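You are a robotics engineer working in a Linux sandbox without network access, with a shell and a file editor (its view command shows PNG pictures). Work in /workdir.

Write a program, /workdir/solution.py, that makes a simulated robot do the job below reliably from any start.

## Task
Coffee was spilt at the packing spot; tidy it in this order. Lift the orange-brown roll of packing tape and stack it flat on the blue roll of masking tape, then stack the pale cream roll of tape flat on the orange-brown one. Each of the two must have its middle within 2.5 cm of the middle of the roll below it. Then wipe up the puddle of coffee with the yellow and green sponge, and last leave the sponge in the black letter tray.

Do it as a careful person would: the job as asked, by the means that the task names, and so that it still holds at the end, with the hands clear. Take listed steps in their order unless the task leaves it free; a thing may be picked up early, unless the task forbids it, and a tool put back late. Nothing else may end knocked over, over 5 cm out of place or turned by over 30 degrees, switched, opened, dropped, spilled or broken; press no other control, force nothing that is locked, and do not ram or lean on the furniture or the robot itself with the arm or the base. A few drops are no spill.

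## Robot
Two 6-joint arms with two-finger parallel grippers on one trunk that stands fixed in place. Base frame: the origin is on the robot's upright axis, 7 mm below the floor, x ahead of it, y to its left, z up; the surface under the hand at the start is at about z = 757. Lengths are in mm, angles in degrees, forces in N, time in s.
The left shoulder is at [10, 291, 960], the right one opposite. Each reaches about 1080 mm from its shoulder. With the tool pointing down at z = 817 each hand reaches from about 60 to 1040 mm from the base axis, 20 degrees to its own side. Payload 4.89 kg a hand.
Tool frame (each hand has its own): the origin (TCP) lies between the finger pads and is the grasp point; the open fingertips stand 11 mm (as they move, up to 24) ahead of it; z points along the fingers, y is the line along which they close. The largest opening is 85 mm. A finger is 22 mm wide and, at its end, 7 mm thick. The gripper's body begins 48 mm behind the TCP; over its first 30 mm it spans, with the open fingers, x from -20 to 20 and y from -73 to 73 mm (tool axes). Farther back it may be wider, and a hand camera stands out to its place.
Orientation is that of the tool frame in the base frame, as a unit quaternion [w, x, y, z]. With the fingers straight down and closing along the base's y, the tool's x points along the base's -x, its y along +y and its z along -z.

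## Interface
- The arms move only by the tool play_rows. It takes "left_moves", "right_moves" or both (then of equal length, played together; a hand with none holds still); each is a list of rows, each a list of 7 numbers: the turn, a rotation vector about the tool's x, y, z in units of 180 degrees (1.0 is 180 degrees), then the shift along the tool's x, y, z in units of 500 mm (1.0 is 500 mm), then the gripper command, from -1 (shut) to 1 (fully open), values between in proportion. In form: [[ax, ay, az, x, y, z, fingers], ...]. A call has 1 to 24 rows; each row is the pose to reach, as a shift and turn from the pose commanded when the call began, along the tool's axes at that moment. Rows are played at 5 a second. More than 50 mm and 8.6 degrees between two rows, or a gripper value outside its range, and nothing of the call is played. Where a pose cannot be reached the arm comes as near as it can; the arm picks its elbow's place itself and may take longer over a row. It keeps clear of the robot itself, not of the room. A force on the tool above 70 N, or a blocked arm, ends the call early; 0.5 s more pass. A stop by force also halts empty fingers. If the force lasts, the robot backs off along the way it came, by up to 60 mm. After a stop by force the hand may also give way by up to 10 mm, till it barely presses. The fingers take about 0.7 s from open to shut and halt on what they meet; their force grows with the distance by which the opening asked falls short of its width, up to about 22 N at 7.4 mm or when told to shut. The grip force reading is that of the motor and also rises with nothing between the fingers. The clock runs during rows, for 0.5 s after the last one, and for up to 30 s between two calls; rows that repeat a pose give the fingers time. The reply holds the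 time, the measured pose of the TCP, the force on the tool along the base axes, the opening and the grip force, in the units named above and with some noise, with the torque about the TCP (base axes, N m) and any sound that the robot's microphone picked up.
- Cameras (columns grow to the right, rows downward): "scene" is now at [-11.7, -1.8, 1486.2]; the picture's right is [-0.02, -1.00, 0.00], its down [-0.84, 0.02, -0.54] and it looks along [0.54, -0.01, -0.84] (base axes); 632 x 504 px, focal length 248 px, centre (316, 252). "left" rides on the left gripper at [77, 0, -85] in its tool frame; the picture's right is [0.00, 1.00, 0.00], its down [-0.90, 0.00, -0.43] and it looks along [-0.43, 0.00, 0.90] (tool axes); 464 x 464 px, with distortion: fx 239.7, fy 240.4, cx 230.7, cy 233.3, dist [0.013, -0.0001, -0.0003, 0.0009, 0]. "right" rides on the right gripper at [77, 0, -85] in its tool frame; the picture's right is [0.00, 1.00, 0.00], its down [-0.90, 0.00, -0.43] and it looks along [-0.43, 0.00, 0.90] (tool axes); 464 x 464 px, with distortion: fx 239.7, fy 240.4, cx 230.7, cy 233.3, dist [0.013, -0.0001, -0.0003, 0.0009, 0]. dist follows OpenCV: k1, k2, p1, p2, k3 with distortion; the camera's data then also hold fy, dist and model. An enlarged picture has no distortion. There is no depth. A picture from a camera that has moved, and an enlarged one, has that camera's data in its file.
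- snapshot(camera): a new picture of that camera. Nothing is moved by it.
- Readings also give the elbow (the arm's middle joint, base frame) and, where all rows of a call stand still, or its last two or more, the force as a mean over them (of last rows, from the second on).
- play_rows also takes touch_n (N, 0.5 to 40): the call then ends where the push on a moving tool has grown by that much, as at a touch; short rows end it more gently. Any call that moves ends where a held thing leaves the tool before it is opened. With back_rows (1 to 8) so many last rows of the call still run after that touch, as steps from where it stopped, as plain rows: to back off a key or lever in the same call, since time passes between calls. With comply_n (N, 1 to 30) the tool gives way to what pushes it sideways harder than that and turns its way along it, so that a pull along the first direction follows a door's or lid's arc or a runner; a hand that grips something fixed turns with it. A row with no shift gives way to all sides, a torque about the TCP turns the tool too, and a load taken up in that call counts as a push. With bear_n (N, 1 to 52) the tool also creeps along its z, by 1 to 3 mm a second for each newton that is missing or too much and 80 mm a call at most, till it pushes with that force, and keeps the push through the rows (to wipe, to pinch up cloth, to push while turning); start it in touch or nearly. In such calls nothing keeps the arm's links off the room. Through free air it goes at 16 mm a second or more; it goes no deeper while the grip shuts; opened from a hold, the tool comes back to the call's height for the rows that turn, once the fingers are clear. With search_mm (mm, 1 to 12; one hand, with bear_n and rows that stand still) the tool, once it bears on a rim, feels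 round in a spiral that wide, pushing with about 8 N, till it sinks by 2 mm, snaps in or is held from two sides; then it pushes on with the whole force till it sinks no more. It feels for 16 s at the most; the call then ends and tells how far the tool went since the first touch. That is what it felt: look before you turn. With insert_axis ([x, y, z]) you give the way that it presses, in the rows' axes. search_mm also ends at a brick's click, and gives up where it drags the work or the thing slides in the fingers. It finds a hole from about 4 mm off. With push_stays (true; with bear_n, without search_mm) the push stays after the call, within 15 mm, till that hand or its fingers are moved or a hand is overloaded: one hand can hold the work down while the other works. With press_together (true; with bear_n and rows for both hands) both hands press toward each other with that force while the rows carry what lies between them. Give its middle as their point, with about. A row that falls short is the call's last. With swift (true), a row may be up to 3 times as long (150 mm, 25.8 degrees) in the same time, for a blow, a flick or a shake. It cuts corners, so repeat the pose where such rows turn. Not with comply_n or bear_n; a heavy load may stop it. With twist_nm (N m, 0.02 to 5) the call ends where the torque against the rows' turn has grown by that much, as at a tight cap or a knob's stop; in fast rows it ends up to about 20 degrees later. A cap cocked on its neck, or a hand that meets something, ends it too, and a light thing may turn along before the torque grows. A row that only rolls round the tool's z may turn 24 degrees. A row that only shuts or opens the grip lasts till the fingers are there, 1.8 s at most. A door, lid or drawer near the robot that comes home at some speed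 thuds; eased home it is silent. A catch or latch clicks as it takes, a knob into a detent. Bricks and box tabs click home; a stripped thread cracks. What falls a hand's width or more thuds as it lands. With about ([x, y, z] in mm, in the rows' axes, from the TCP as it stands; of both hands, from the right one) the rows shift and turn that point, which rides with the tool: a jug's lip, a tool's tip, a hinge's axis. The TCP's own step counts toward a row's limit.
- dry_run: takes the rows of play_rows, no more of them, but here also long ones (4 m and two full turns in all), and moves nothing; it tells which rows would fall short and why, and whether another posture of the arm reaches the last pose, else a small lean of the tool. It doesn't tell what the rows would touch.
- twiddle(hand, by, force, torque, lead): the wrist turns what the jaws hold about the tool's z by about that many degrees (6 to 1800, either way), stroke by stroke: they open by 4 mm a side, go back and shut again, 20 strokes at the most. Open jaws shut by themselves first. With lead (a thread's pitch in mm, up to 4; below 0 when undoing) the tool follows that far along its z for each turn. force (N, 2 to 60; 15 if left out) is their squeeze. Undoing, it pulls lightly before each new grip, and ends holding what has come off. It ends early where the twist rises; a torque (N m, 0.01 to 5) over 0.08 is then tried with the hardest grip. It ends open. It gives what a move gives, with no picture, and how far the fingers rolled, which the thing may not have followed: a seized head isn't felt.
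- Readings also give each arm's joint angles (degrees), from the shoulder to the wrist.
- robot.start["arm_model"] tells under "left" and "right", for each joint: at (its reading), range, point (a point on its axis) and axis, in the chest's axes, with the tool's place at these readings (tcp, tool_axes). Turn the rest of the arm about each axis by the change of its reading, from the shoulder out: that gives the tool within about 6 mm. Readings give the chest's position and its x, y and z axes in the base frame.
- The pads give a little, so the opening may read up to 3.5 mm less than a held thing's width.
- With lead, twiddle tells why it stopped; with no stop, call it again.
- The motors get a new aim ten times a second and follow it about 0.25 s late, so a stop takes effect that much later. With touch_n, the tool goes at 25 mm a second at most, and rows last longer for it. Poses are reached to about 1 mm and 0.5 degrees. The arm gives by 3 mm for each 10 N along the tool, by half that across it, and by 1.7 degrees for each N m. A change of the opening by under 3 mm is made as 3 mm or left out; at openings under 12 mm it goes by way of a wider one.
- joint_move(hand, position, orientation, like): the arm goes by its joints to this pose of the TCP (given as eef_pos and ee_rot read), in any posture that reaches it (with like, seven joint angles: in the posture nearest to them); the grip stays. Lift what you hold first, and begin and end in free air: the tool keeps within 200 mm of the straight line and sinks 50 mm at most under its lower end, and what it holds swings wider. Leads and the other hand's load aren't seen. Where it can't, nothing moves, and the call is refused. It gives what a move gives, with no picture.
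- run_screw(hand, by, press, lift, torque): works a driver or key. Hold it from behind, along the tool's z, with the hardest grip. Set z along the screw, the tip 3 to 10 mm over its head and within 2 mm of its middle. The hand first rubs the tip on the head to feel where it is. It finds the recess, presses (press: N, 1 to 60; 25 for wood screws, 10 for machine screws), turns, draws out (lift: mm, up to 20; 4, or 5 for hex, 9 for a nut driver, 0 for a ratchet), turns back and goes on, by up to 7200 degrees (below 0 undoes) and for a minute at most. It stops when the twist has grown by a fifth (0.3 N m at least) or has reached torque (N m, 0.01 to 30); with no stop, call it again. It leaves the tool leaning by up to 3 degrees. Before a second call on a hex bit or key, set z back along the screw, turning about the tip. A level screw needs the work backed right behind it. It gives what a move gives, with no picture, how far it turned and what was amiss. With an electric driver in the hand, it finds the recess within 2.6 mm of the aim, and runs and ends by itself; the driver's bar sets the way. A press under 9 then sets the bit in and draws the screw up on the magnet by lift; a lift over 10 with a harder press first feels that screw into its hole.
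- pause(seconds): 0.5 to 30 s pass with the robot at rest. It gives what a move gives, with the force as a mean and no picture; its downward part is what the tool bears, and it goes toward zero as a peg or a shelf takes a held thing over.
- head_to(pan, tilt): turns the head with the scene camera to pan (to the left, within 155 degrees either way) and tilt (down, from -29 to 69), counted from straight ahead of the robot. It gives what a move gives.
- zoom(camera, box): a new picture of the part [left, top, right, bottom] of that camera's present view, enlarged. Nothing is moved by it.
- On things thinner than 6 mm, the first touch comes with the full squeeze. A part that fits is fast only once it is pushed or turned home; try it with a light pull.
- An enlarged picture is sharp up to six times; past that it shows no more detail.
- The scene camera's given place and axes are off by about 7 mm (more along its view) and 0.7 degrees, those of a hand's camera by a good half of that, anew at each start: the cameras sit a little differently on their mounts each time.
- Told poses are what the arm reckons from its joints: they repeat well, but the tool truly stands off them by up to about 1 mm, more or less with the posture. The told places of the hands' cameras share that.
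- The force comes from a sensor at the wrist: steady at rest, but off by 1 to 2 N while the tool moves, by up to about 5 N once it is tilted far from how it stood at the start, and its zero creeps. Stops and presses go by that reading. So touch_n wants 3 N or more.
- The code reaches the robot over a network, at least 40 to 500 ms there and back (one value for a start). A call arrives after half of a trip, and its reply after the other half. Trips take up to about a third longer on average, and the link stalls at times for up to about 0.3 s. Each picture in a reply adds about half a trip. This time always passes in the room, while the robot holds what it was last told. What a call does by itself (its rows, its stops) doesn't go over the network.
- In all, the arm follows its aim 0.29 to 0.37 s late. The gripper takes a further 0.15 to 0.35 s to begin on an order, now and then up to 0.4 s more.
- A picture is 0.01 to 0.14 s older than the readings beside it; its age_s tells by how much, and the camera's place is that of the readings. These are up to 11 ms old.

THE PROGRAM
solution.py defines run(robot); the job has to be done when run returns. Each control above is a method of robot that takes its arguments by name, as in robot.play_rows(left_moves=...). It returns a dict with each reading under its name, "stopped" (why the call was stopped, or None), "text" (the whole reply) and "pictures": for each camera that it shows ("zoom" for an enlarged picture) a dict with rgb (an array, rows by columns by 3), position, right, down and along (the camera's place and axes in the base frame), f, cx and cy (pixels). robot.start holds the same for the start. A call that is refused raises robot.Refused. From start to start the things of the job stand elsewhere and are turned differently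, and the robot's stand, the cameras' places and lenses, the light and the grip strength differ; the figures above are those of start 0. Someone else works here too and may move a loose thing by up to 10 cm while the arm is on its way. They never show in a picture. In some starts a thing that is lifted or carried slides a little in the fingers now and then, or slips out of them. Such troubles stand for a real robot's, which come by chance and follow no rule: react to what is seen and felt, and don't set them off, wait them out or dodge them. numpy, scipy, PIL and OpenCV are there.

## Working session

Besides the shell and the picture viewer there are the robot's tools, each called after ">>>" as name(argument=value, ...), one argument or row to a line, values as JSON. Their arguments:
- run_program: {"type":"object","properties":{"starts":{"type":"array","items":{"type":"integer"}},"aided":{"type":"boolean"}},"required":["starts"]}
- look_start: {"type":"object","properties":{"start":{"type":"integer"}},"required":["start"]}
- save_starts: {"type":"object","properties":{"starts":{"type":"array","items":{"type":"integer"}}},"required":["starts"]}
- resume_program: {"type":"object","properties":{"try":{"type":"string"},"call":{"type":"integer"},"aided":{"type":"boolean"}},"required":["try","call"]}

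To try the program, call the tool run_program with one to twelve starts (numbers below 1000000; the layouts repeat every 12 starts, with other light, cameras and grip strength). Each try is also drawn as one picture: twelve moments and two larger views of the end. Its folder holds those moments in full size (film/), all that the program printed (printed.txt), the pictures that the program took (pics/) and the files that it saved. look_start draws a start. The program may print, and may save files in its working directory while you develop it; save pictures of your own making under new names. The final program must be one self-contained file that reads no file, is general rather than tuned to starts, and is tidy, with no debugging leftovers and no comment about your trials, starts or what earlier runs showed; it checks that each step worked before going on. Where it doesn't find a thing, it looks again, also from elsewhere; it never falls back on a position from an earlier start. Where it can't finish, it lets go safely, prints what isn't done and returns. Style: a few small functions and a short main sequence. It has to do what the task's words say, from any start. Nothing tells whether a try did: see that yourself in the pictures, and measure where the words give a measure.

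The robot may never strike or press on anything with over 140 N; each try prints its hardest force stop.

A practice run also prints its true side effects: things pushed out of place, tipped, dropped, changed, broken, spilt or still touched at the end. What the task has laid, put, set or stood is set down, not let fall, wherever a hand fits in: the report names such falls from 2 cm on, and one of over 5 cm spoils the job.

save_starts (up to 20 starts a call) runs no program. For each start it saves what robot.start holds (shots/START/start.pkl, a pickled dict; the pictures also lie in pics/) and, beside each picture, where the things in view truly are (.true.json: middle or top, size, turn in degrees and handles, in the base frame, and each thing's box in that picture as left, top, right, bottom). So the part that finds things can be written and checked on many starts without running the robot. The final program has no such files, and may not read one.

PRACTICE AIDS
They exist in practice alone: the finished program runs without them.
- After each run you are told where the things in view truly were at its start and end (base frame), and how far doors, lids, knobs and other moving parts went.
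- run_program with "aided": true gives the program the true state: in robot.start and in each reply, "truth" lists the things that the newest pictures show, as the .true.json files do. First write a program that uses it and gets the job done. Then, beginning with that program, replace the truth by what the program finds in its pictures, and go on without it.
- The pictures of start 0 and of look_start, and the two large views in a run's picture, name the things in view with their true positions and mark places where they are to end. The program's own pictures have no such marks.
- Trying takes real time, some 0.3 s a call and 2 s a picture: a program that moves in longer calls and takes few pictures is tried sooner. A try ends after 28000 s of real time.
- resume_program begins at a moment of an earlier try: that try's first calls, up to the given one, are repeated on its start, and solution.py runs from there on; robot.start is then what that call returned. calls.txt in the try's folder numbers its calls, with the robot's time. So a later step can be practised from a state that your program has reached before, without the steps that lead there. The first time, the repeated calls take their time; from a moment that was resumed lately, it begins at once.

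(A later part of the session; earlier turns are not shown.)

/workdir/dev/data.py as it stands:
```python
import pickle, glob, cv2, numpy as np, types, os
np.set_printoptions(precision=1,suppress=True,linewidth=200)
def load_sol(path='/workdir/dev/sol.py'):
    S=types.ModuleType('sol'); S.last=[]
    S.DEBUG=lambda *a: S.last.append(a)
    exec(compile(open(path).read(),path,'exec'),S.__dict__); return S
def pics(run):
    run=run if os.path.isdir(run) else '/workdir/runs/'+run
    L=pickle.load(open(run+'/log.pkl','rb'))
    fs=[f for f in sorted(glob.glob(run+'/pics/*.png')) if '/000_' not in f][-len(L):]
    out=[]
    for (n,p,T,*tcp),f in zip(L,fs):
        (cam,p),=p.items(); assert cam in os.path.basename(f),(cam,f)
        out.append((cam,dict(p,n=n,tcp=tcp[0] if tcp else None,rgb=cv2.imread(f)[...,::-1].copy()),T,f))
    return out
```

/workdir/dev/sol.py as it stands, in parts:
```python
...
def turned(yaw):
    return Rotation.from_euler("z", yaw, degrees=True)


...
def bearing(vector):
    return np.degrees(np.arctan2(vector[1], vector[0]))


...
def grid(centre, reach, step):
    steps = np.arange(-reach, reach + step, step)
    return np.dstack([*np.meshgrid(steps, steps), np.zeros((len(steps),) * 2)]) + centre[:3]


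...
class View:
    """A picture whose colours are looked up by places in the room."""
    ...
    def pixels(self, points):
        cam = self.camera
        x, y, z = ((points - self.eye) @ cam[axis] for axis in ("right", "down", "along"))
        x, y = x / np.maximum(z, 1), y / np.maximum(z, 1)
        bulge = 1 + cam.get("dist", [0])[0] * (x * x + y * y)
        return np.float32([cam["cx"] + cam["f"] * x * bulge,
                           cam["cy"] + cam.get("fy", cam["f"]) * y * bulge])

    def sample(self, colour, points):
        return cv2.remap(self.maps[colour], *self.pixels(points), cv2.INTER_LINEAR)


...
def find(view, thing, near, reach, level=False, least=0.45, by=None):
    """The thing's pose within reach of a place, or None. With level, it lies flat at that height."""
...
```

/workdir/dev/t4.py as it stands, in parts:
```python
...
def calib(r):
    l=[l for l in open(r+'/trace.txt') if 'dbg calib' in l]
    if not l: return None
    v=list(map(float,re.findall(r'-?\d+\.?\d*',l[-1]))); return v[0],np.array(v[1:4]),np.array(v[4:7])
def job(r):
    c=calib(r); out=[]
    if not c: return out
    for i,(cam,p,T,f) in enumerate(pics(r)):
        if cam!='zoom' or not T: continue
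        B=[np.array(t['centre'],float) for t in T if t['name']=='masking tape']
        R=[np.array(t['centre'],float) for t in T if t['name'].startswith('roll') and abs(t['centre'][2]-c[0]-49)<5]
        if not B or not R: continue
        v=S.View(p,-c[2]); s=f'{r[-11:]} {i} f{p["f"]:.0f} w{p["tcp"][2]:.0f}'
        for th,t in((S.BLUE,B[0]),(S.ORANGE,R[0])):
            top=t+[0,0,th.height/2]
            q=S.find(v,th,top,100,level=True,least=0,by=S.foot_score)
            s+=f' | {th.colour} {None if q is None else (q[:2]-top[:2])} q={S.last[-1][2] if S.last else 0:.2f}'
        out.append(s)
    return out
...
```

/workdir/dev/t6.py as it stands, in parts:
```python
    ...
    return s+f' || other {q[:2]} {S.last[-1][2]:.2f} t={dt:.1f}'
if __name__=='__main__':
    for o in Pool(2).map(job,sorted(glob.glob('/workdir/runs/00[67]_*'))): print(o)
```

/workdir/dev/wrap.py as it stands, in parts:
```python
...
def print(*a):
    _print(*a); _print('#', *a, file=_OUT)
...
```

```bash
cd /workdir && cat > dev/t7.py <<'E'
import sys,re,time; sys.path.insert(0,'/workdir/dev')
from data import *; from t4 import calib
S=load_sol(); np.set_printoptions(precision=2)
def st(v,pts):
    c=np.exp(v.sample('shade',np.array(pts)[None]))[0]; l=c.mean(1)
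    return np.array([np.median(l),np.median((c[:,0]-c[:,1])/l),np.median((c[:,1]-c[:,2])/l)])
for r in sorted(glob.glob('/workdir/runs/00[67]_*')):
    c=calib(r)
    if not c: continue
    P=[x for x in pics(r) if x[0]=='zoom' and x[1]['f']<400]
    s=r[-11:]
    for cam,p,T,f in (P[0],P[-1]):
        t=[t for t in T if t['name']=='sponge'][0]; v=S.View(p,-c[2])
        g=S.find(v,S.SPONGE,np.array(t['centre'])+[0,0,16],40,level=True,least=0)
        pts=g[:3]+S.turned(g[5]).apply(S.SQUARE*[45,30,0])-[0,0,20]
        pts=pts[np.argsort(np.linalg.norm(pts-v.eye,axis=1))[:8]]
        s+=f' yel {st(v,pts)}'
    s+=f' grn {st(v,[g[:3]])}'
    l=[l for l in open(r+'/trace.txt') if 'dbg coffee' in l][0]; x,y=list(map(float,re.findall(r'-?\d+\.?\d*',l)))[1:3]
    v=S.View(P[0][1],-c[2]); s+=f' cof {st(v,np.array([x,y,c[0]])+15*S.CIRCLE)}'
    v=S.View(P[-1][1],-c[2]); B=[t for t in T if t['name']=='masking tape'][0]['centre']; foot=np.array([B[0],B[1],c[0]])
    o=np.vstack([foot+66*S.CIRCLE,foot+66*S.CIRCLE+[0,0,121]]); cv2.fillConvexPoly(v.maps['coffee'],cv2.convexHull(np.int32(v.pixels(o).T)),0)
    G=S.grid(np.array([720,0,c[0]]),600,2)[:,160:441]; d=cv2.distanceTransform(np.uint8(v.sample('coffee',G)>.5),cv2.DIST_L2,3)
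    gs=[float(m.group(2)) for l in open(r+'/trace.txt') for m in [re.search(r' w (\S+) g (\S+)',l)] if m and 30<float(m.group(1))<60 and float(m.group(2))>0.6]
    print(s,'other',G.reshape(-1,3)[d.argmax()][:2],round(2*d.max()),'g',min(gs),max(gs),'out',round(S.bearing(np.array([x,y])-B[:2])))
print(t)
E
python dev/t7.py
```

```text
006_start10 yel [0.7  0.15 0.5 ] yel [0.51 0.13 0.5 ] grn [ 0.5  -0.45  0.28] cof [0.41 0.48 0.43] other [ 938. -414.] 20 g 4.8 7.8 out -102
006_start13 yel [0.65 0.14 0.46] yel [0.53 0.14 0.48] grn [ 0.51 -0.44  0.29] cof [0.42 0.43 0.39] other [ 894. -398.] 19 g 5.3 7.4 out -90
/006_start2 yel [0.94 0.13 0.46] yel [0.45 0.15 0.47] grn [ 0.45 -0.51  0.3 ] cof [0.38 0.47 0.44] other [ 822. -466.] 19 g 5.4 8.2 out -99
/006_start3 yel [0.72 0.16 0.49] yel [0.45 0.16 0.5 ] grn [ 0.48 -0.44  0.27] cof [0.4  0.43 0.42] other [ 838. -414.] 20 g 5.4 8.1 out -79
/006_start4 yel [0.72 0.13 0.5 ] yel [0.45 0.15 0.54] grn [ 0.47 -0.44  0.31] cof [0.39 0.49 0.45] other [ 916. -454.] 19 g 5.7 7.9 out -95
/006_start5 yel [0.57 0.16 0.5 ] yel [0.46 0.16 0.5 ] grn [ 0.48 -0.47  0.28] cof [0.4  0.47 0.43] other [ 942. -410.] 19 g 5.2 7.6 out -74
/006_start6 yel [0.85 0.14 0.5 ] yel [0.47 0.14 0.45] grn [ 0.48 -0.44  0.32] cof [0.42 0.45 0.41] other [ 944. -422.] 19 g 5.6 7.8 out -94
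/006_start9 yel [0.71 0.14 0.52] yel [0.51 0.13 0.45] grn [ 0.49 -0.48  0.33] cof [0.45 0.43 0.43] other [ 922. -368.] 19 g 5.9 8.5 out -77
007_start11 yel [0.68 0.17 0.5 ] yel [0.5  0.16 0.53] grn [ 0.46 -0.48  0.3 ] cof [0.4  0.44 0.44] other [ 832. -452.] 19 g 5.7 8.0 out -81
007_start12 yel [0.76 0.15 0.5 ] yel [0.44 0.15 0.49] grn [ 0.49 -0.43  0.28] cof [0.4  0.44 0.4 ] other [ 848. -488.] 19 g 5.3 8.1 out -87
007_start14 yel [0.91 0.13 0.47] yel [0.4  0.14 0.5 ] grn [ 0.45 -0.49  0.33] cof [0.38 0.48 0.45] other [ 826. -462.] 19 g 5.2 7.7 out -102
007_start15 yel [0.69 0.16 0.48] yel [0.47 0.17 0.52] grn [ 0.47 -0.48  0.29] cof [0.4  0.45 0.42] other [ 836. -412.] 19 g 5.4 7.9 out -78
007_start16 yel [0.75 0.13 0.49] yel [0.45 0.12 0.48] grn [ 0.48 -0.43  0.29] cof [0.39 0.48 0.44] other [ 930. -500.] 19 g 5.2 7.6 out -98
007_start17 yel [0.6  0.17 0.53] yel [0.48 0.13 0.5 ] grn [ 0.48 -0.44  0.31] cof [0.4  0.47 0.45] other [ 944. -396.] 21 g 5.3 8.1 out -76
007_start18 yel [0.85 0.13 0.47] yel [0.47 0.14 0.49] grn [ 0.48 -0.48  0.31] cof [0.4  0.48 0.44] other [ 940. -416.] 19 g 5.7 8.2 out -95
007_start19 yel [0.55 0.16 0.48] yel [0.46 0.17 0.51] grn [ 0.48 -0.49  0.32] cof [0.41 0.48 0.45] other [ 886. -370.] 19 g 5.7 8.1 out -84
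007_start20 yel [0.7  0.15 0.48] yel [0.36 0.01 0.01] grn [ 0.45 -0.48  0.32] cof [0.38 0.46 0.41] other [ 824. -572.] 18 g 5.5 7.7 out -94
007_start21 yel [0.61 0.17 0.51] yel [0.47 0.16 0.51] grn [ 0.49 -0.48  0.3 ] cof [0.44 0.43 0.42] other [ 910. -368.] 20 g 5.3 8.0 out -78
/007_start7 yel [0.54 0.16 0.51] yel [0.46 0.17 0.52] grn [ 0.47 -0.47  0.33] cof [0.42 0.46 0.45] other [ 888. -362.] 20 g 5.2 10.9 out -83
/007_start8 yel [0.66 0.17 0.51] yel [0.35 0.05 0.04] grn [ 0.43 -0.5   0.34] cof [0.36 0.49 0.46] other [ 814. -578.] 18 g 5.3 7.7 out -95
{'name': 'sponge', 'centre': [539.0, 219.0, 771.0], 'corners': [[583.0, 188.0, 771.0], [584.0, 248.0, 758.0], [494.0, 249.0, 783.0], [493.0, 189.0, 758.0]], 'top_z': 786.0}
```

```bash
cd /workdir && cat > dev/sol.py <<'E'
"""Stack two rolls of tape on a third, wipe up the coffee and leave the sponge in the tray.

The right hand does the work. Between the steps, and at the end, the head camera checks all of
them in order, and the first one that does not hold is done next.
Lengths are in mm, angles in degrees, places in the base frame. The pose of a thing is
[x, y, z of the middle of its top, tilt about x, tilt about y, yaw].
"""
from collections import namedtuple
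from contextlib import suppress
from functools import partial
from itertools import chain, dropwhile

import cv2
import numpy as np
from scipy.spatial.transform import Rotation

Thing = namedtuple("Thing", "name colour shape half height")  # half: radius, or half the sides
BLUE = Thing("blue roll", "blue", "ring", 55.5, 25)
ORANGE = Thing("orange-brown roll", "orange", "ring", 52, 48)
CREAM = Thing("cream roll", "cream", "ring", 52, 48)
SPONGE = Thing("sponge", "yellow or green", "box", (46, 31), 32)
TRAY = Thing("letter tray", "black", "box", (127, 172), 65)
TIER = {BLUE: 25, ORANGE: 73, CREAM: 121}    # tops of the stacked rolls over the table
BORE, WALL = 37.6, 44.5                      # from a roll's axis to its wall, and to the wall's middle
TIP = 24                                     # shut fingertips ahead of the TCP
SAFE = 175                                   # TCP height over the table that clears the whole stack
WORK_AREA, WORK_SIZE = np.array([720.0, 0.0, 757.0]), (280, 600)
REACH_CENTRE, REACH = (60, -420), 885        # of the right hand pointing down
PARK = {"left": (420, 560, 1080), "right": (450, -540, 1050)}
ATTEMPTS = 16
UP = np.array([0.0, 0.0, 1.0])
CIRCLE = np.array([[np.cos(a), np.sin(a), 0] for a in np.radians(np.arange(0, 360, 10))])
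SQUARE = CIRCLE / np.abs(CIRCLE).max(1, keepdims=True)


class Trouble(Exception):
    """A step did not work and has to be begun again."""


# ---------------------------------------------------------------- geometry

def turned(yaw):
    return Rotation.from_rotvec(np.multiply.outer(yaw, UP), degrees=True)


def down(yaw):
    """Tool pointing down. At yaw 0 its camera is toward the robot and its y to the left."""
    return turned(yaw) * Rotation.from_euler("y", 180, degrees=True)


def wrist_angles(rot):
    """Yaw and two leans of the tool. Blending these never turns the wrist through its stop."""
    return (rot * down(0).inv()).as_euler("zyx", degrees=True)


def tilt_of(pose):
    return Rotation.from_rotvec(pose[..., 3:] * [1, 1, 0], degrees=True)


def bearing(vector):
    return np.degrees(np.arctan2(vector[1], vector[0]))


def apart(a, b):
    """Distance as seen from above."""
    return np.linalg.norm(a[..., :2] - b[:2], axis=-1)


def at_height(place, z):
    return np.array([place[0], place[1], z], float)


def grid(centre, reach, step):
    x, y = np.meshgrid(*(np.arange(-r, r + 1, step) for r in np.broadcast_to(reach, 2)))
    return np.dstack([x, y, 0 * x]) + centre[:3]


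# ---------------------------------------------------------------- seeing

def ramp(value, none, full):
    return np.clip((value - none) / (full - none), 0, 1)


def colour_maps(rgb):
    """How well each pixel fits each colour, judged against the grey of the table."""
    rgb = cv2.GaussianBlur(rgb.astype(np.float32), (0, 0), 0.8) + 4
    light = rgb.mean(2)
    grey = (light > 0.6 * np.percentile(light, 75)) & (np.ptp(rgb, axis=2) < 0.25 * light)
    rgb /= np.median(rgb[grey], axis=0) if grey.any() else np.median(rgb, axis=(0, 1))
    light, red, warm = rgb.mean(2), rgb[..., 0] - rgb[..., 1], rgb[..., 1] - rgb[..., 2]
    lit = np.clip(2 * light, 0.4, 1)
    maps = {
        "orange": ramp(red / lit, 0.10, 0.17),
        "cream": ramp(warm, 0.06, 0.12) * ramp(red, 0.16, 0.11) * ramp(light, 0.7, 0.95),
        "blue": ramp(-warm / lit, 0.12, 0.25),
        "yellow or green": ramp((warm - red) / light, 0.16, 0.28) * ramp(warm, 0.01, 0.05),
        "coffee": ramp((red + warm) / light, 0.15, 0.35) * ramp(2 * red - warm, 0, 0.03),
        "black": ramp(light, 0.75, 0.5),
    }
    return {**maps, "anything": np.maximum.reduce(list(maps.values())), "shade": np.log(rgb)}


class View:
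    """A picture whose colours are looked up by places in the room."""

    def __init__(self, picture, error=0):
        self.camera, self.maps = picture, colour_maps(picture["rgb"])
        self.eye = np.array(picture["position"]) - error

    def pixels(self, points):
        cam = self.camera
        x, y, z = ((points - self.eye) @ cam[axis] for axis in ("right", "down", "along"))
        x, y = x / np.maximum(z, 1), y / np.maximum(z, 1)
        bulge = 1 + cam.get("dist", [0])[0] * (x * x + y * y)
        return np.float32([cam["cx"] + cam["f"] * x * bulge,
                           cam["cy"] + cam.get("fy", cam["f"]) * y * bulge])

    def sample(self, colour, points):
        return cv2.remap(self.maps[colour], *self.pixels(points), cv2.INTER_LINEAR)


def ring_score(view, roll, poses, gap):
    """For each pose, how well the picture shows the roll's top: its colour and both its edges."""
    spokes = CIRCLE @ tilt_of(poses).inv().as_matrix()

    def on(colour, radius):
        return view.sample(colour, poses[:, None, :3] + radius * spokes)

    inner = np.maximum((on("shade", BORE + gap) - on("shade", BORE - gap)).max(2), 0)
    outer = np.abs(on("shade", roll.half + gap) - on("shade", roll.half - gap)).max(2)
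    edges = inner / (inner + 0.3) + outer / (outer + 0.3)
    ring = on(roll.colour, WALL + 2) * (1 - on(roll.colour, BORE - 6))
    return (ring * (0.3 + 0.6 * edges)).mean(1)


def foot_score(view, roll, poses, gap):
    """The same for a roll that may be covered: its colour ends at the near half of its foot."""
    spokes = turned(bearing(view.eye - poses[0, :3]) - 90).apply(CIRCLE[:19])
    wall, inside, outside = (
        view.sample(roll.colour, poses[:, None, :3] - roll.height * UP + (roll.half + out) * spokes)
        for out in (-12, -1.5 * gap, 1.5 * gap))
    return (inside * (1 - outside)).mean(1) * wall.mean(1)


def box_score(view, box, poses, gap):
    """The same for a box: its colour fills an outline of near foot edges and far top edges."""
    axes = turned(poses[:, 5]).inv().as_matrix()
    spokes, outward = (SQUARE * [*box.half, 0]) @ axes, np.trunc(SQUARE) @ axes * gap * box.half[0] / 30
    rim, foot = (poses[:, None, :3] + spokes - drop * UP for drop in (0, box.height))
    open_side = (SQUARE[:, 1] == -1) & (box is TRAY)
    edge = np.where(((((view.eye - rim) * outward).sum(2) > 0) | open_side)[..., None], foot, rim)
    middle, inside, outside = (view.sample(box.colour, points)
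                               for points in (foot - 0.3 * spokes, edge - outward, edge + outward))
    return (inside * (1 - outside)).mean(1) * middle.mean(1) ** 2


def refine(score, pose, spread):
    """Climb to the best pose nearby (cross-entropy method); rows of spread span the search."""
    rng = np.random.default_rng(0)
    for _ in range(8):
        poses = pose + rng.normal(size=(400, len(spread))) @ spread
        best = poses[np.argsort(-score(poses))[:30]]
        pose, spread = best.mean(0), (best - pose) / np.sqrt(len(best))
    return pose


def find(view, thing, near, reach, free=False, least=0.3):
    """The thing's pose within reach of a place, or None. With free, height and tilt are fitted too."""
    score = partial({"ring": ring_score, "foot": foot_score, "box": box_score}[thing.shape], view, thing, gap=3)
    places = grid(near, reach, 20 if thing is TRAY else 5)
    probes = [spoke * 0.85 * np.min(thing.half) - drop * UP for spoke in CIRCLE[::3] for drop in (0, thing.height)]
    places = places[np.mean([view.sample(thing.colour, places + probe) for probe in probes], axis=0) > 0.15]
    if not len(places):
        return None
    yaws = range(-180, 180, 10) if thing.shape == "box" else [0]
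    tries = [np.c_[places, np.tile([0, 0, yaw], (len(places), 1))] for yaw in yaws]
    pose = np.vstack(tries)[np.argmax([score(poses) for poses in tries])]
    ray = (pose[:3] - view.eye) / np.linalg.norm(pose[:3] - view.eye)
    spread = np.vstack([np.diag([5, 5, 0, 0, 0, 5]), [*ray * 10 * free, 0, 0, 0]])
    pose = refine(score, pose, spread)
    if free:
        spread = np.vstack([spread, np.diag([0, 0, 0, 8, 8, 0])])
        pose = max(pose, refine(score, pose, spread), key=lambda p: score(p[None])[0])
    pose = refine(partial(score, gap=1.3), pose, spread / 3)
    return pose if score(pose[None], gap=2)[0] > least else None


# ---------------------------------------------------------------- the robot

class Arm:
    """Moves one arm to poses in the base frame and keeps its last readings."""

    def __init__(self, robot, side):
        self.robot, self.side, self.opening = robot, side, 85
        self.note(robot.start)

    def note(self, reply):
        self.pos = np.array(reply[f"{self.side}_eef_pos"], float)
        self.rot = Rotation.from_quat(np.roll(reply[f"{self.side}_ee_rot"], -1))
        self.width = reply[f"{self.side}_width"]
        self.grips = self.width > 8 and reply[f"{self.side}_grip_force"] > 1.5

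    def play(self, poses, **options):
        """Go through the poses. Returns whether a touch that was asked for ended the move."""
        for first in range(0, len(poses), 23):
            back = self.rot.inv()
            rows = [np.r_[(back * rot).as_rotvec() / np.pi, back.apply(pos - self.pos) / 500,
                          self.opening / 42.5 - 1].tolist() for pos, rot in poses[max(first - 1, 0):first + 23]]
            reply = self.robot.play_rows(**{f"{self.side}_moves": rows}, **options)
            self.note(reply)
            if reply["stopped"] and "as much as was asked" in reply["stopped"]:
                return True
            if reply["stopped"]:
                raise Trouble(reply["stopped"])
        return False

    def move(self, *places, rot=None, step=35, **options):
        """Go straight from place to place, turning to rot on the first leg."""
        pos, angles, poses = self.pos, wrist_angles(self.rot), []
        for place in places:
            way, turn = place - pos, wrist_angles(self.rot if rot is None else rot) - angles
            count = int(max(np.linalg.norm(way) / step, np.abs(turn).sum() / 7.5)) + 1
            poses += [(pos + way * part, Rotation.from_euler("zyx", angles + turn * part, degrees=True) * down(0))
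                      for part in [*np.arange(1, count + 1) / count, 1]]
            pos, angles = pos + way, angles + turn
        return self.play(poses, **options)

    def travel(self, place, rot, over, via=()):
        """Go up, across at no less than the height over, and down."""
        if self.pos[2] < over - 5:
            self.move(at_height(self.pos, over))
        self.move(*(at_height(corner, max(place[2], over)) for corner in [*via, place]), place, rot=rot)

    def feel(self, place):
        """Creep toward a place. Returns whether something was touched on the way."""
        return self.move(place, step=3, touch_n=4.5)

    def grip(self, opening):
        self.opening = opening
        self.play([(self.pos, self.rot)] * 2)


class Cell:
    """The robot at its table, and what it has learnt about both."""

    def __init__(self, robot):
        self.robot, self.arm = robot, Arm(robot, "right")
        self.table = WORK_AREA[2]
        self.hand_error, self.scene_error = np.zeros(3), np.zeros(3)
        self.stack = None                # where the blue roll lies
        self.spill = None                # places where coffee was seen
        self.held = None
        self.homes = {}                  # thing: pose of the tool where it was first taken
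        self.left_at = {}                # thing: its top where it was set down
        robot.head_to(pan=0, tilt=48)
        self.whole_scene = View(robot.snapshot(camera="scene")["pictures"]["scene"])

    def go(self, place, rot):
        self.arm.travel(place, rot, self.table + SAFE)

    def park(self):
        if self.held:
            self.let_go()
        self.go(PARK["right"], down(0))

    def tier(self, roll):
        """Where the top of a roll belongs in the stack."""
        return at_height(self.stack, self.table + TIER[roll])

    def scene_view(self, place=WORK_AREA, reach=880):
        """The head camera's picture, enlarged to the surroundings of a place."""
        whole = self.whole_scene
        size = np.array(whole.camera["rgb"].shape[1::-1])
        half = size * min(whole.camera["f"] * reach / np.linalg.norm(place[:3] - whole.eye) / size[0], 0.5)
        middle = np.clip(whole.pixels(place[:3]), half, size - half)
        reply = self.robot.zoom(camera="scene", box=[int(v) for v in (*(middle - half), *(middle + half))])
        return View(reply["pictures"]["zoom"], self.scene_error)

    def hand_view(self):
        return View(self.robot.snapshot(camera="right")["pictures"]["right"], self.arm.rot.apply(self.hand_error))

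    def view_from_above(self, place, yaw=-90):
        self.go(at_height(place, max(place[2] + 90, self.table + SAFE)) - down(yaw).apply([70, 0, 0]), down(yaw))
        return self.hand_view()

    def overviews(self, sought):
        """Pictures of the work area, from ever other places, for as long as something is sought."""
        yield self.scene_view()
        self.park()
        yield self.scene_view()
        for y in (-400, -150, 100):
            self.go((660, y, self.table + 330), down(0))
            yield self.hand_view()
        raise Trouble(f"the {sought} is not to be seen")

    def sightings(self, thing):
        for view in self.overviews(thing.name):
            pose = find(view, thing, at_height(WORK_AREA, self.table + thing.height), WORK_SIZE)
            if pose is not None:
                yield pose

    def locate(self, thing):
        """Search for a thing and measure it from above. Returns its pose and that picture."""
        for pose in chain([self.left_at[thing]] if thing in self.left_at else [], self.sightings(thing)):
            for _ in range(3):
                guess, view = pose, self.view_from_above(pose)
                pose = find(view, thing, guess, 140, free=thing in TIER, least=0.45)
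                if pose is None:
                    break
                if apart(pose, guess) < 35:
                    return pose, view

    def pick(self, thing, pose, grasp, rot, opening, squeeze):
        """Take a thing at the grasp point, if a last look shows it still at its pose."""
        arm = self.arm
        arm.opening = opening
        self.go(grasp - rot.apply([0, 0, 50]), rot)
        now = find(self.hand_view(), thing, pose, 20, free=thing in TIER)
        if now is None or apart(now, pose) > 7:
            raise Trouble(f"the {thing.name} is no longer where it was")
        if arm.move(grasp, rot=rot, step=5, touch_n=6) or np.linalg.norm(arm.pos - grasp) > 5:
            raise Trouble(f"the fingers did not get round the {thing.name}")
        arm.grip(squeeze)
        if not arm.grips:
            raise Trouble(f"the fingers missed the {thing.name}")
        self.held = thing
        self.homes.setdefault(thing, (grasp, rot))
        self.left_at.pop(thing, None)

    def set_down(self, place):
        """Lower the held thing till it rests, which it should with the TCP about at the place."""
        if not self.arm.feel(place - 12 * UP) or self.arm.pos[2] > place[2] + 28:
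            raise Trouble(f"the {self.held.name} did not come to rest where it should")
        if not self.arm.grips:
            raise Trouble(f"the {self.held.name} has slipped out")

    def release(self):
        """Open the fingers and draw them straight back."""
        self.held = None
        self.arm.grip(min(85, self.arm.width + 28))
        self.arm.move(self.arm.pos - self.arm.rot.apply([0, 0, 55]), step=20)

    def let_go(self):
        """Free the hand: what it still holds is set down where it first lay."""
        with suppress(Trouble, self.robot.Refused):
            if self.held and self.arm.grips:
                place, rot = self.homes[self.held]
                self.arm.travel(place + 35 * UP, rot, self.table + SAFE + 15)
                self.set_down(place)
        with suppress(Trouble, self.robot.Refused):
            self.release()


# ---------------------------------------------------------------- getting ready

def feel_table(cell, view, beside):
    """The table's height, by a light touch on the barest spot that the view shows beside a place."""
    places = grid(beside, 160, 4)
    room = cv2.distanceTransform(np.uint8(view.sample("anything", places) < 0.5), cv2.DIST_L2, 3)
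    behind = (places[..., 0] > beside[0] + 40) & (apart(places, beside) < 120)
    bare = places[behind][room[behind].argmax()] + TIP * UP
    cell.arm.opening = 0
    cell.go(bare + 60 * UP, cell.arm.rot)
    if not cell.arm.feel(bare - 25 * UP) or cell.arm.pos[2] > bare[2] + 20:
        raise Trouble("the table was not felt where it was seen")
    return cell.arm.pos[2] - TIP


def get_ready(cell):
    """Find the table, the blue roll and, from opposite views of one roll, the hand camera's error."""
    Arm(cell.robot, "left").move(PARK["left"], rot=down(0))
    cell.park()
    roll, view = cell.locate(ORANGE)
    opposite, again = (find(cell.view_from_above(roll, yaw), ORANGE, roll, 40, free=True) for yaw in (90, -90))
    if opposite is None or again is None or apart(again, roll) > 3:
        raise Trouble(f"the views of the {ORANGE.name} do not agree")
    foot = (again + opposite)[:3] / 2 - ORANGE.height * UP
    cell.table = feel_table(cell, view, foot)
    cell.hand_error += down(-90).inv().apply(at_height(again[:3] - foot, foot[2] - cell.table))
    cell.park()
    cell.stack = next(cell.sightings(BLUE))


# ---------------------------------------------------------------- stacking

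def find_in_stack(cell, view, roll):
    """A roll on its tier, as the head camera shows it. Those that get covered are known by their foot."""
    return find(view, roll if roll is CREAM else roll._replace(shape="foot"), cell.tier(roll), 130, least=0.2)


def is_stacked(cell, roll, lower):
    view = cell.scene_view(cell.tier(lower), 300)
    below, above = (find_in_stack(cell, view, thing) for thing in (lower, roll))
    if lower is BLUE and below is not None:
        cell.stack = below
    return below is not None and above is not None and apart(below, above) < 16


def pick_roll(cell, roll):
    """Take a roll by its wall, where the outer finger has room; if it leans, on its high side."""
    pose, view = cell.locate(roll)
    tilt = tilt_of(pose * (np.hypot(*pose[3:5]) > 12))
    finger = np.array([[x, -y, 15] for x in (-18, 0, 18) for y in (62, 70, 78, 86)])

    def cost(yaw):
        places = pose[:3] + (tilt * down(yaw)).apply(finger)
        return view.sample("anything", places[None]).mean() + abs(yaw + 60) / 500 - places[:, 2].mean() / 100

    rot = tilt * down(min(range(-120, 121, 15), key=cost))
    cell.pick(roll, pose, pose[:3] + rot.apply([0, -WALL, 14]), rot, opening=46, squeeze=0)


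def stack_roll(cell, roll, lower):
    """Set a roll on the middle of the lower one, and let go only if that one has stayed in place."""
    if roll is ORANGE and CREAM in cell.left_at:
        pick_roll(cell, CREAM)
        cell.park()
    pick_roll(cell, roll)
    arm, rot = cell.arm, down(-90)
    grasp = rot.apply([0, -WALL, 14 - roll.height])
    height = cell.table + max(TIER[lower], CREAM.height) + grasp[2] + 35
    arm.travel(at_height(cell.stack, height) - rot.apply([65, 0, 0]), rot, max(height, arm.pos[2] + 35))
    before = find_in_stack(cell, cell.scene_view(cell.tier(lower), 300), lower)
    target = find(cell.hand_view(), lower, cell.tier(lower), 110)
    if before is None or target is None or apart(before, target) > 35:
        raise Trouble(f"the cameras do not agree on the {lower.name}")
    arm.move(at_height(target[:3] + grasp, height), rot=rot, step=25)
    cell.set_down(target[:3] + grasp)
    after = find_in_stack(cell, cell.scene_view(cell.tier(lower), 300), lower)
    if after is None or apart(after, before) > 7:
        raise Trouble(f"the {lower.name} has moved")
    cell.scene_error += (before - target)[:3]
    cell.left_at[roll] = target[:3] + roll.height * UP
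    cell.release()


# ---------------------------------------------------------------- wiping

def coffee_at(cell, view, places):
    """Which of the places on the table look wet with coffee. The stack is as brown, and is left out."""
    outline = np.vstack([at_height(cell.stack, cell.table + z) + 64 * CIRCLE for z in (0, TIER[CREAM])])
    cv2.fillConvexPoly(view.maps["coffee"], cv2.convexHull(np.int32(view.pixels(outline).T)), 0)
    return view.sample("coffee", places) > 0.5


def find_spill(cell):
    """The places in the broadest patch of coffee."""
    places = grid(at_height(WORK_AREA, cell.table), WORK_SIZE, 2)
    for view in cell.overviews("coffee"):
        wet = np.uint8(coffee_at(cell, view, places))
        radius = 2 * cv2.distanceTransform(wet, cv2.DIST_L2, 3)
        if radius.max() > 26:
            patches = cv2.connectedComponents(wet)[1]
            return places[patches == patches.flat[radius.argmax()]]


def is_wiped(cell):
    """Whether less than a square centimetre of coffee is left on and around the spill."""
    if cell.spill is None:
        cell.spill = find_spill(cell)
        return False
    middle = cell.spill.mean(0)
    places = grid(middle, 150, 2)
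    around = apart(places, middle) < apart(cell.spill, middle).max() + 20
    left = places[around & coffee_at(cell, cell.scene_view(middle, 300), places)]
    cell.spill = np.vstack([cell.spill, left])
    return len(left) < 25


def pick_sponge(cell):
    """Take the sponge across its width, with the camera turned away from the stack."""
    pose, _ = cell.locate(SPONGE)

    def cost(yaw):
        camera = pose[:3] + down(yaw).apply([77, 0, 0])
        return abs(yaw - 40) + 10 * max(0, 140 - apart(camera, cell.stack))

    yaw = min((y for y in pose[5] + 180 * np.arange(-2, 3) if -140 < y < 160), key=cost)
    cell.pick(SPONGE, pose, pose[:3] - 2 * UP, down(yaw), opening=85, squeeze=44)


def bring_sponge(cell, spot, rot):
    """Carry the sponge, passing in front of the stack, and rest it on a spot without letting go."""
    if not (cell.held and cell.arm.grips):
        pick_sponge(cell)
    place = spot + (SPONGE.height - 2) * UP
    corners = [(min(x, cell.stack[0] - 140), y) for x, y, _ in (cell.arm.pos, place)]
    cell.arm.travel(place + 40 * UP, rot, cell.table + 120, via=corners)
    cell.set_down(place)


def wipe_coffee(cell):
    """Rub over the spill and back, in overlapping lanes that stop short of the stack."""
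    foot = at_height(cell.stack, cell.table)
    outward = bearing(cell.spill.mean(0) - foot)
    along, across, _ = turned(-outward).apply(cell.spill - foot).T
    keep_off = max(apart(cell.spill, foot).min() - 10, BLUE.half + 5)
    first, last = across.max() - 10, across.min() + 10
    corners = []
    for lane, side in enumerate(np.linspace(first, last, int(abs(first - last) / 28) + 2)):
        beside = np.clip(abs(side) - SPONGE.half[1], 0, keep_off)
        inner = max(along.min() - 15, np.sqrt(keep_off ** 2 - beside ** 2)) + SPONGE.half[0]
        ends = max(along.max() - 10, inner + 30), inner
        corners += [(end, side, 0) for end in ends[::(-1) ** lane]]
    path, rot = foot + turned(outward).apply(corners + corners[-2::-1]), down(outward % 360 - 180)
    bring_sponge(cell, path[0], rot)
    cell.arm.move(*(at_height(place, cell.arm.pos[2]) for place in path[1:]), rot=rot, step=14, bear_n=6)
    cell.arm.move(path[-1] + 120 * UP, step=25)


# ---------------------------------------------------------------- putting the sponge away

def is_stowed(cell):
    if cell.held:
        return False
    tray = next(cell.sightings(TRAY))
    sponge = find(cell.scene_view(tray, 400), SPONGE, at_height(tray, cell.table + SPONGE.height + 4), 150)
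    return sponge is not None and all(abs(turned(-tray[5]).apply((sponge - tray)[:3])[:2]) + 30 < TRAY.half)


def stow_sponge(cell):
    """Lay the sponge as near to the middle of the tray as the hand reaches."""
    tray = next(cell.sightings(TRAY))
    spots = at_height(tray, cell.table + 4) + turned(tray[5]).apply(grid(0 * UP, (30, 90), 10).reshape(-1, 3))
    spot = spots[np.argmin(apart(spots, tray) + 10 * np.maximum(apart(spots, REACH_CENTRE) - REACH, 0))]
    bring_sponge(cell, spot, down(0))
    cell.left_at[SPONGE] = spot + SPONGE.height * UP
    cell.release()


# ---------------------------------------------------------------- the job

Step = namedtuple("Step", "name do holds things")
STEPS = [Step("stack the orange-brown roll on the blue one", stack_roll, is_stacked, (ORANGE, BLUE)),
         Step("stack the cream roll on the orange-brown one", stack_roll, is_stacked, (CREAM, ORANGE)),
         Step("wipe up the coffee", wipe_coffee, is_wiped, ()),
         Step("leave the sponge in the tray", stow_sponge, is_stowed, ())]


def run(robot):
    cell, left = Cell(robot), STEPS
    for _ in range(ATTEMPTS):
        try:
            if cell.stack is None:
                get_ready(cell)
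            if not cell.held:
                cell.park()
            left = list(dropwhile(lambda step: step.holds(cell, *step.things), STEPS))
            if not left:
                print("All done.")
                return
            print(f"Next: {left[0].name}")
            left[0].do(cell, *left[0].things)
        except (Trouble, robot.Refused) as trouble:
            print(f"Setback: {trouble}")
            cell.let_go()
    cell.let_go()
    print("Not done: " + "; ".join(step.name for step in left))
E
cat > dev/wrap.py <<'E'


# ======== development logging ========
import pickle as _pk, time as _time
_LOG = {'truth': None, 'pics': [], 'n': 0}
np.set_printoptions(precision=1, suppress=True, linewidth=200)
_NAMES = {'blue': 'masking tape', 'orange': 'roll of packing tape', 'cream': 'roll of packing tape', 'yellow or green': 'sponge', 'black': 'docket tray'}
_OUT = open('trace.txt', 'w', buffering=1)
_print = print
def print(*a):
    if not a[0].startswith('Next'): _print(*a)
    _print('#', *a, file=_OUT)
_find = find
def find(view, th, near, reach, free=False, least=0.3):
    pose = _find(view, th, near, reach, free, -1)
    if pose is None:
        _print(f'   find {th.colour[:6]} {th.shape} None', file=_OUT); return None
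    q = {"ring": ring_score, "foot": foot_score, "box": box_score}[th.shape](view, th, pose[None], 2)[0]; err = ''
    c = [np.array(t['centre']) + [0, 0, th.height / 2] for t in (_LOG['truth'] or []) if t['name'] == _NAMES[th.colour]]
    if c: err = pose[:3] - min(c, key=lambda v: np.linalg.norm(v - pose[:3]))
    _print(f'   find {th.colour[:6]} {th.shape} {pose} q={q:.2f}/{least} f={view.camera["f"]:.0f} r={reach} err {err}', file=_OUT)
    return pose if q > least else None
_wiped = is_wiped
def _is_wiped(cell):
    n = 0 if cell.spill is None else len(cell.spill); r = _wiped(cell)
    _print('   dbg coffee', 4 * (len(cell.spill) - n), cell.spill.mean(0), 'gap', round(apart(cell.spill, cell.stack).min() - 56), file=_OUT)
    _print('   dbg calib', cell.table, cell.hand_error, cell.scene_error, file=_OUT)
    return r
STEPS[2] = STEPS[2]._replace(holds=_is_wiped)
class _Spy:
    def __init__(s, r): s.r, s.start, s.Refused = r, r.start, r.Refused
    def __getattr__(s, name):
        def call(**kw):
            r = getattr(s.r, name)(**kw); _LOG['n'] += 1
            if r.get('pictures'):
                _LOG['truth'] = r.get('truth')
                _LOG['pics'].append((_LOG['n'], {k: {a: b for a, b in p.items() if a != 'rgb'} for k, p in r['pictures'].items()}, r.get('truth'), _LOG.get('tcp')))
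                _print(_LOG['n'], name, kw.get('camera'), 'pic', len(_LOG['pics']) - 1, [(t['name'][:4], *map(int, t['centre']), t.get('tilt')) for t in r.get('truth') or [] if t['name'][:4] in ('roll', 'mask', 'spon')], file=_OUT)
            elif 'right_eef_pos' in r:
                _LOG['tcp'] = (r['right_eef_pos'], r['right_ee_rot'], r['right_width'])
                _print(_LOG['n'], name, {k: (len(v) if isinstance(v, list) else v) for k, v in kw.items()}, r['time_s'], r['right_eef_pos'], 'w', r['right_width'], 'g', r['right_grip_force'], 'F', r['right_wrist_force'], r['text'].split('head pan')[1].split('\n')[1:], file=_OUT)
            return r
        return call
_run = run
def run(robot):
    try:
        _run(_Spy(robot))
    finally:
        _pk.dump(_LOG['pics'], open('log.pkl', 'wb')); _print('cpu', round(_time.process_time()))
E
cat > dev/t8.py <<'E'
import sys,re,time; sys.path.insert(0,'/workdir/dev')
from data import *; from multiprocessing import Pool; from t4 import calib
S=load_sol()
def F(v,th,near,reach,free=False):
    p=S.find(v,th,near,reach,free,-1)
    if p is None: return None,0
    return p,{"ring": S.ring_score, "foot": S.foot_score, "box": S.box_score}[th.shape](v,th,p[None],2)[0]
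def job(r):
    c=calib(r); out=[]
    if not c: return out
    tr=open(r+'/trace.txt').read().split('\n')
    for i,(cam,p,T,f) in enumerate(pics(r)):
        k=[j for j,l in enumerate(tr) if f' pic {i} ' in l][0]; nxt=tr[k+1]
        if not T: continue
        sp=[t for t in T if t['name']=='sponge']; 
        if cam=='right':
            rot=S.Rotation.from_quat(np.roll(p['tcp'][1],-1)); v=S.View(p,rot.apply(c[1]))
            if 'find green' in nxt and sp:
                top=S.at_height(sp[0]['centre'],c[0]+32); q,s=F(v,S.SPONGE,top+[7,-4,0],20 if p['tcp'][0][2]<c[0]+100 else 140)
                out.append(('sponge last' if p['tcp'][0][2]<c[0]+100 else 'sponge above',r[-11:],i,s,*(q-np.r_[top,0,0,0])[:2]))
        elif cam=='zoom':
            v=S.View(p,c[2])
            if p['f']<400 and sp and p['tcp'][0][1]<-500:
                z=36 if sp[0]['centre'][1]>200 else 32
                q,s=F(v,S.SPONGE,S.at_height(S.WORK_AREA,c[0]+z),S.WORK_SIZE); out.append((f'sponge scene {z}',r[-11:],i,s,*(q[:2]-sp[0]['centre'][:2])))
                t=[t for t in T if 'tray' in t['name']][0]
                q,s=F(v,S.TRAY,S.at_height(S.WORK_AREA,c[0]+65),S.WORK_SIZE); out.append((f'tray',r[-11:],i,s,*(q[:2]-t['centre'][:2])))
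            if p['f']>700:
                B=[np.array(t['centre'],float) for t in T if t['name']=='masking tape']
                R=[np.array(t['centre'],float) for t in T if t['name'].startswith('roll') and abs(t['centre'][2]-c[0]-49)<5]
                for th,t in((S.BLUE,B),(S.ORANGE,R)):
                    if t:
                        top=t[0]+[0,0,th.height/2]; q,s=F(v,th._replace(shape='foot'),top+[3,3,0],130); out.append((f'foot {th.colour}',r[-11:],i,s,*(q[:2]-top[:2])))
    return out
if __name__=='__main__':
    O=sum(Pool(2).map(job,sorted(glob.glob('/workdir/runs/00[67]_*'))),[])
    for k in sorted({o[0] for o in O}):
        o=[x for x in O if x[0]==k]; a=np.array([x[3:] for x in o]); print(k,len(o),'q min/med',a[:,0].min().round(2),np.median(a[:,0]).round(2),'mean',a[:,1:].mean(0),'max',np.abs(a[:,1:]).max(0),[ (x[1],x[2],round(float(x[3]),2)) for x in sorted(o,key=lambda x:x[3])[:3]])
E
time python dev/t8.py; wc -l dev/sol.py
```

```text
foot blue 81 q min/med 0.18 0.88 mean [-0.4  0.6] max [5.3 5.7] [('007_start15', 32, 0.18), ('007_start15', 26, 0.19), ('007_start15', 24, 0.22)]
foot orange 81 q min/med 0.48 0.85 mean [1.4 0.7] max [7.9 6.9] [('007_start20', 15, 0.48), ('007_start15', 14, 0.51), ('007_start14', 14, 0.54)]
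sponge above 22 q min/med 0.94 1.0 mean [-0.2 -0. ] max [0.9 1. ] [('/007_start8', 29, 0.94), ('007_start18', 30, 0.97), ('/006_start6', 38, 0.98)]
sponge last 22 q min/med 0.76 1.0 mean [0.  0.7] max [2.3 1.9] [('/006_start5', 29, 0.76), ('/006_start6', 39, 0.98), ('007_start11', 30, 0.99)]
sponge scene 32 89 q min/med 0.68 0.89 mean [ 0.9 -1.2] max [7.2 6.4] [('006_start13', 36, 0.68), ('006_start13', 11, 0.69), ('006_start13', 2, 0.69)]
sponge scene 36 20 q min/med 0.62 0.79 mean [1.6 5.2] max [11.2 18.5] [('007_start16', 42, 0.62), ('007_start17', 37, 0.62), ('007_start20', 36, 0.67)]
tray 109 q min/med 0.49 0.69 mean [-1.8  6.3] max [13.3 16.5] [('007_start15', 2, 0.49), ('007_start15', 1, 0.49), ('007_start15', 27, 0.49)]
558 dev/sol.py
real	0m48.666s
user	1m33.768s
sys	0m0.736s
```

```bash
cd /workdir && cat dev/sol.py dev/wrap.py > solution.py && python -m pyflakes dev/sol.py 2>&1 | head
```

```text
python3.13: No module named pyflakes
```

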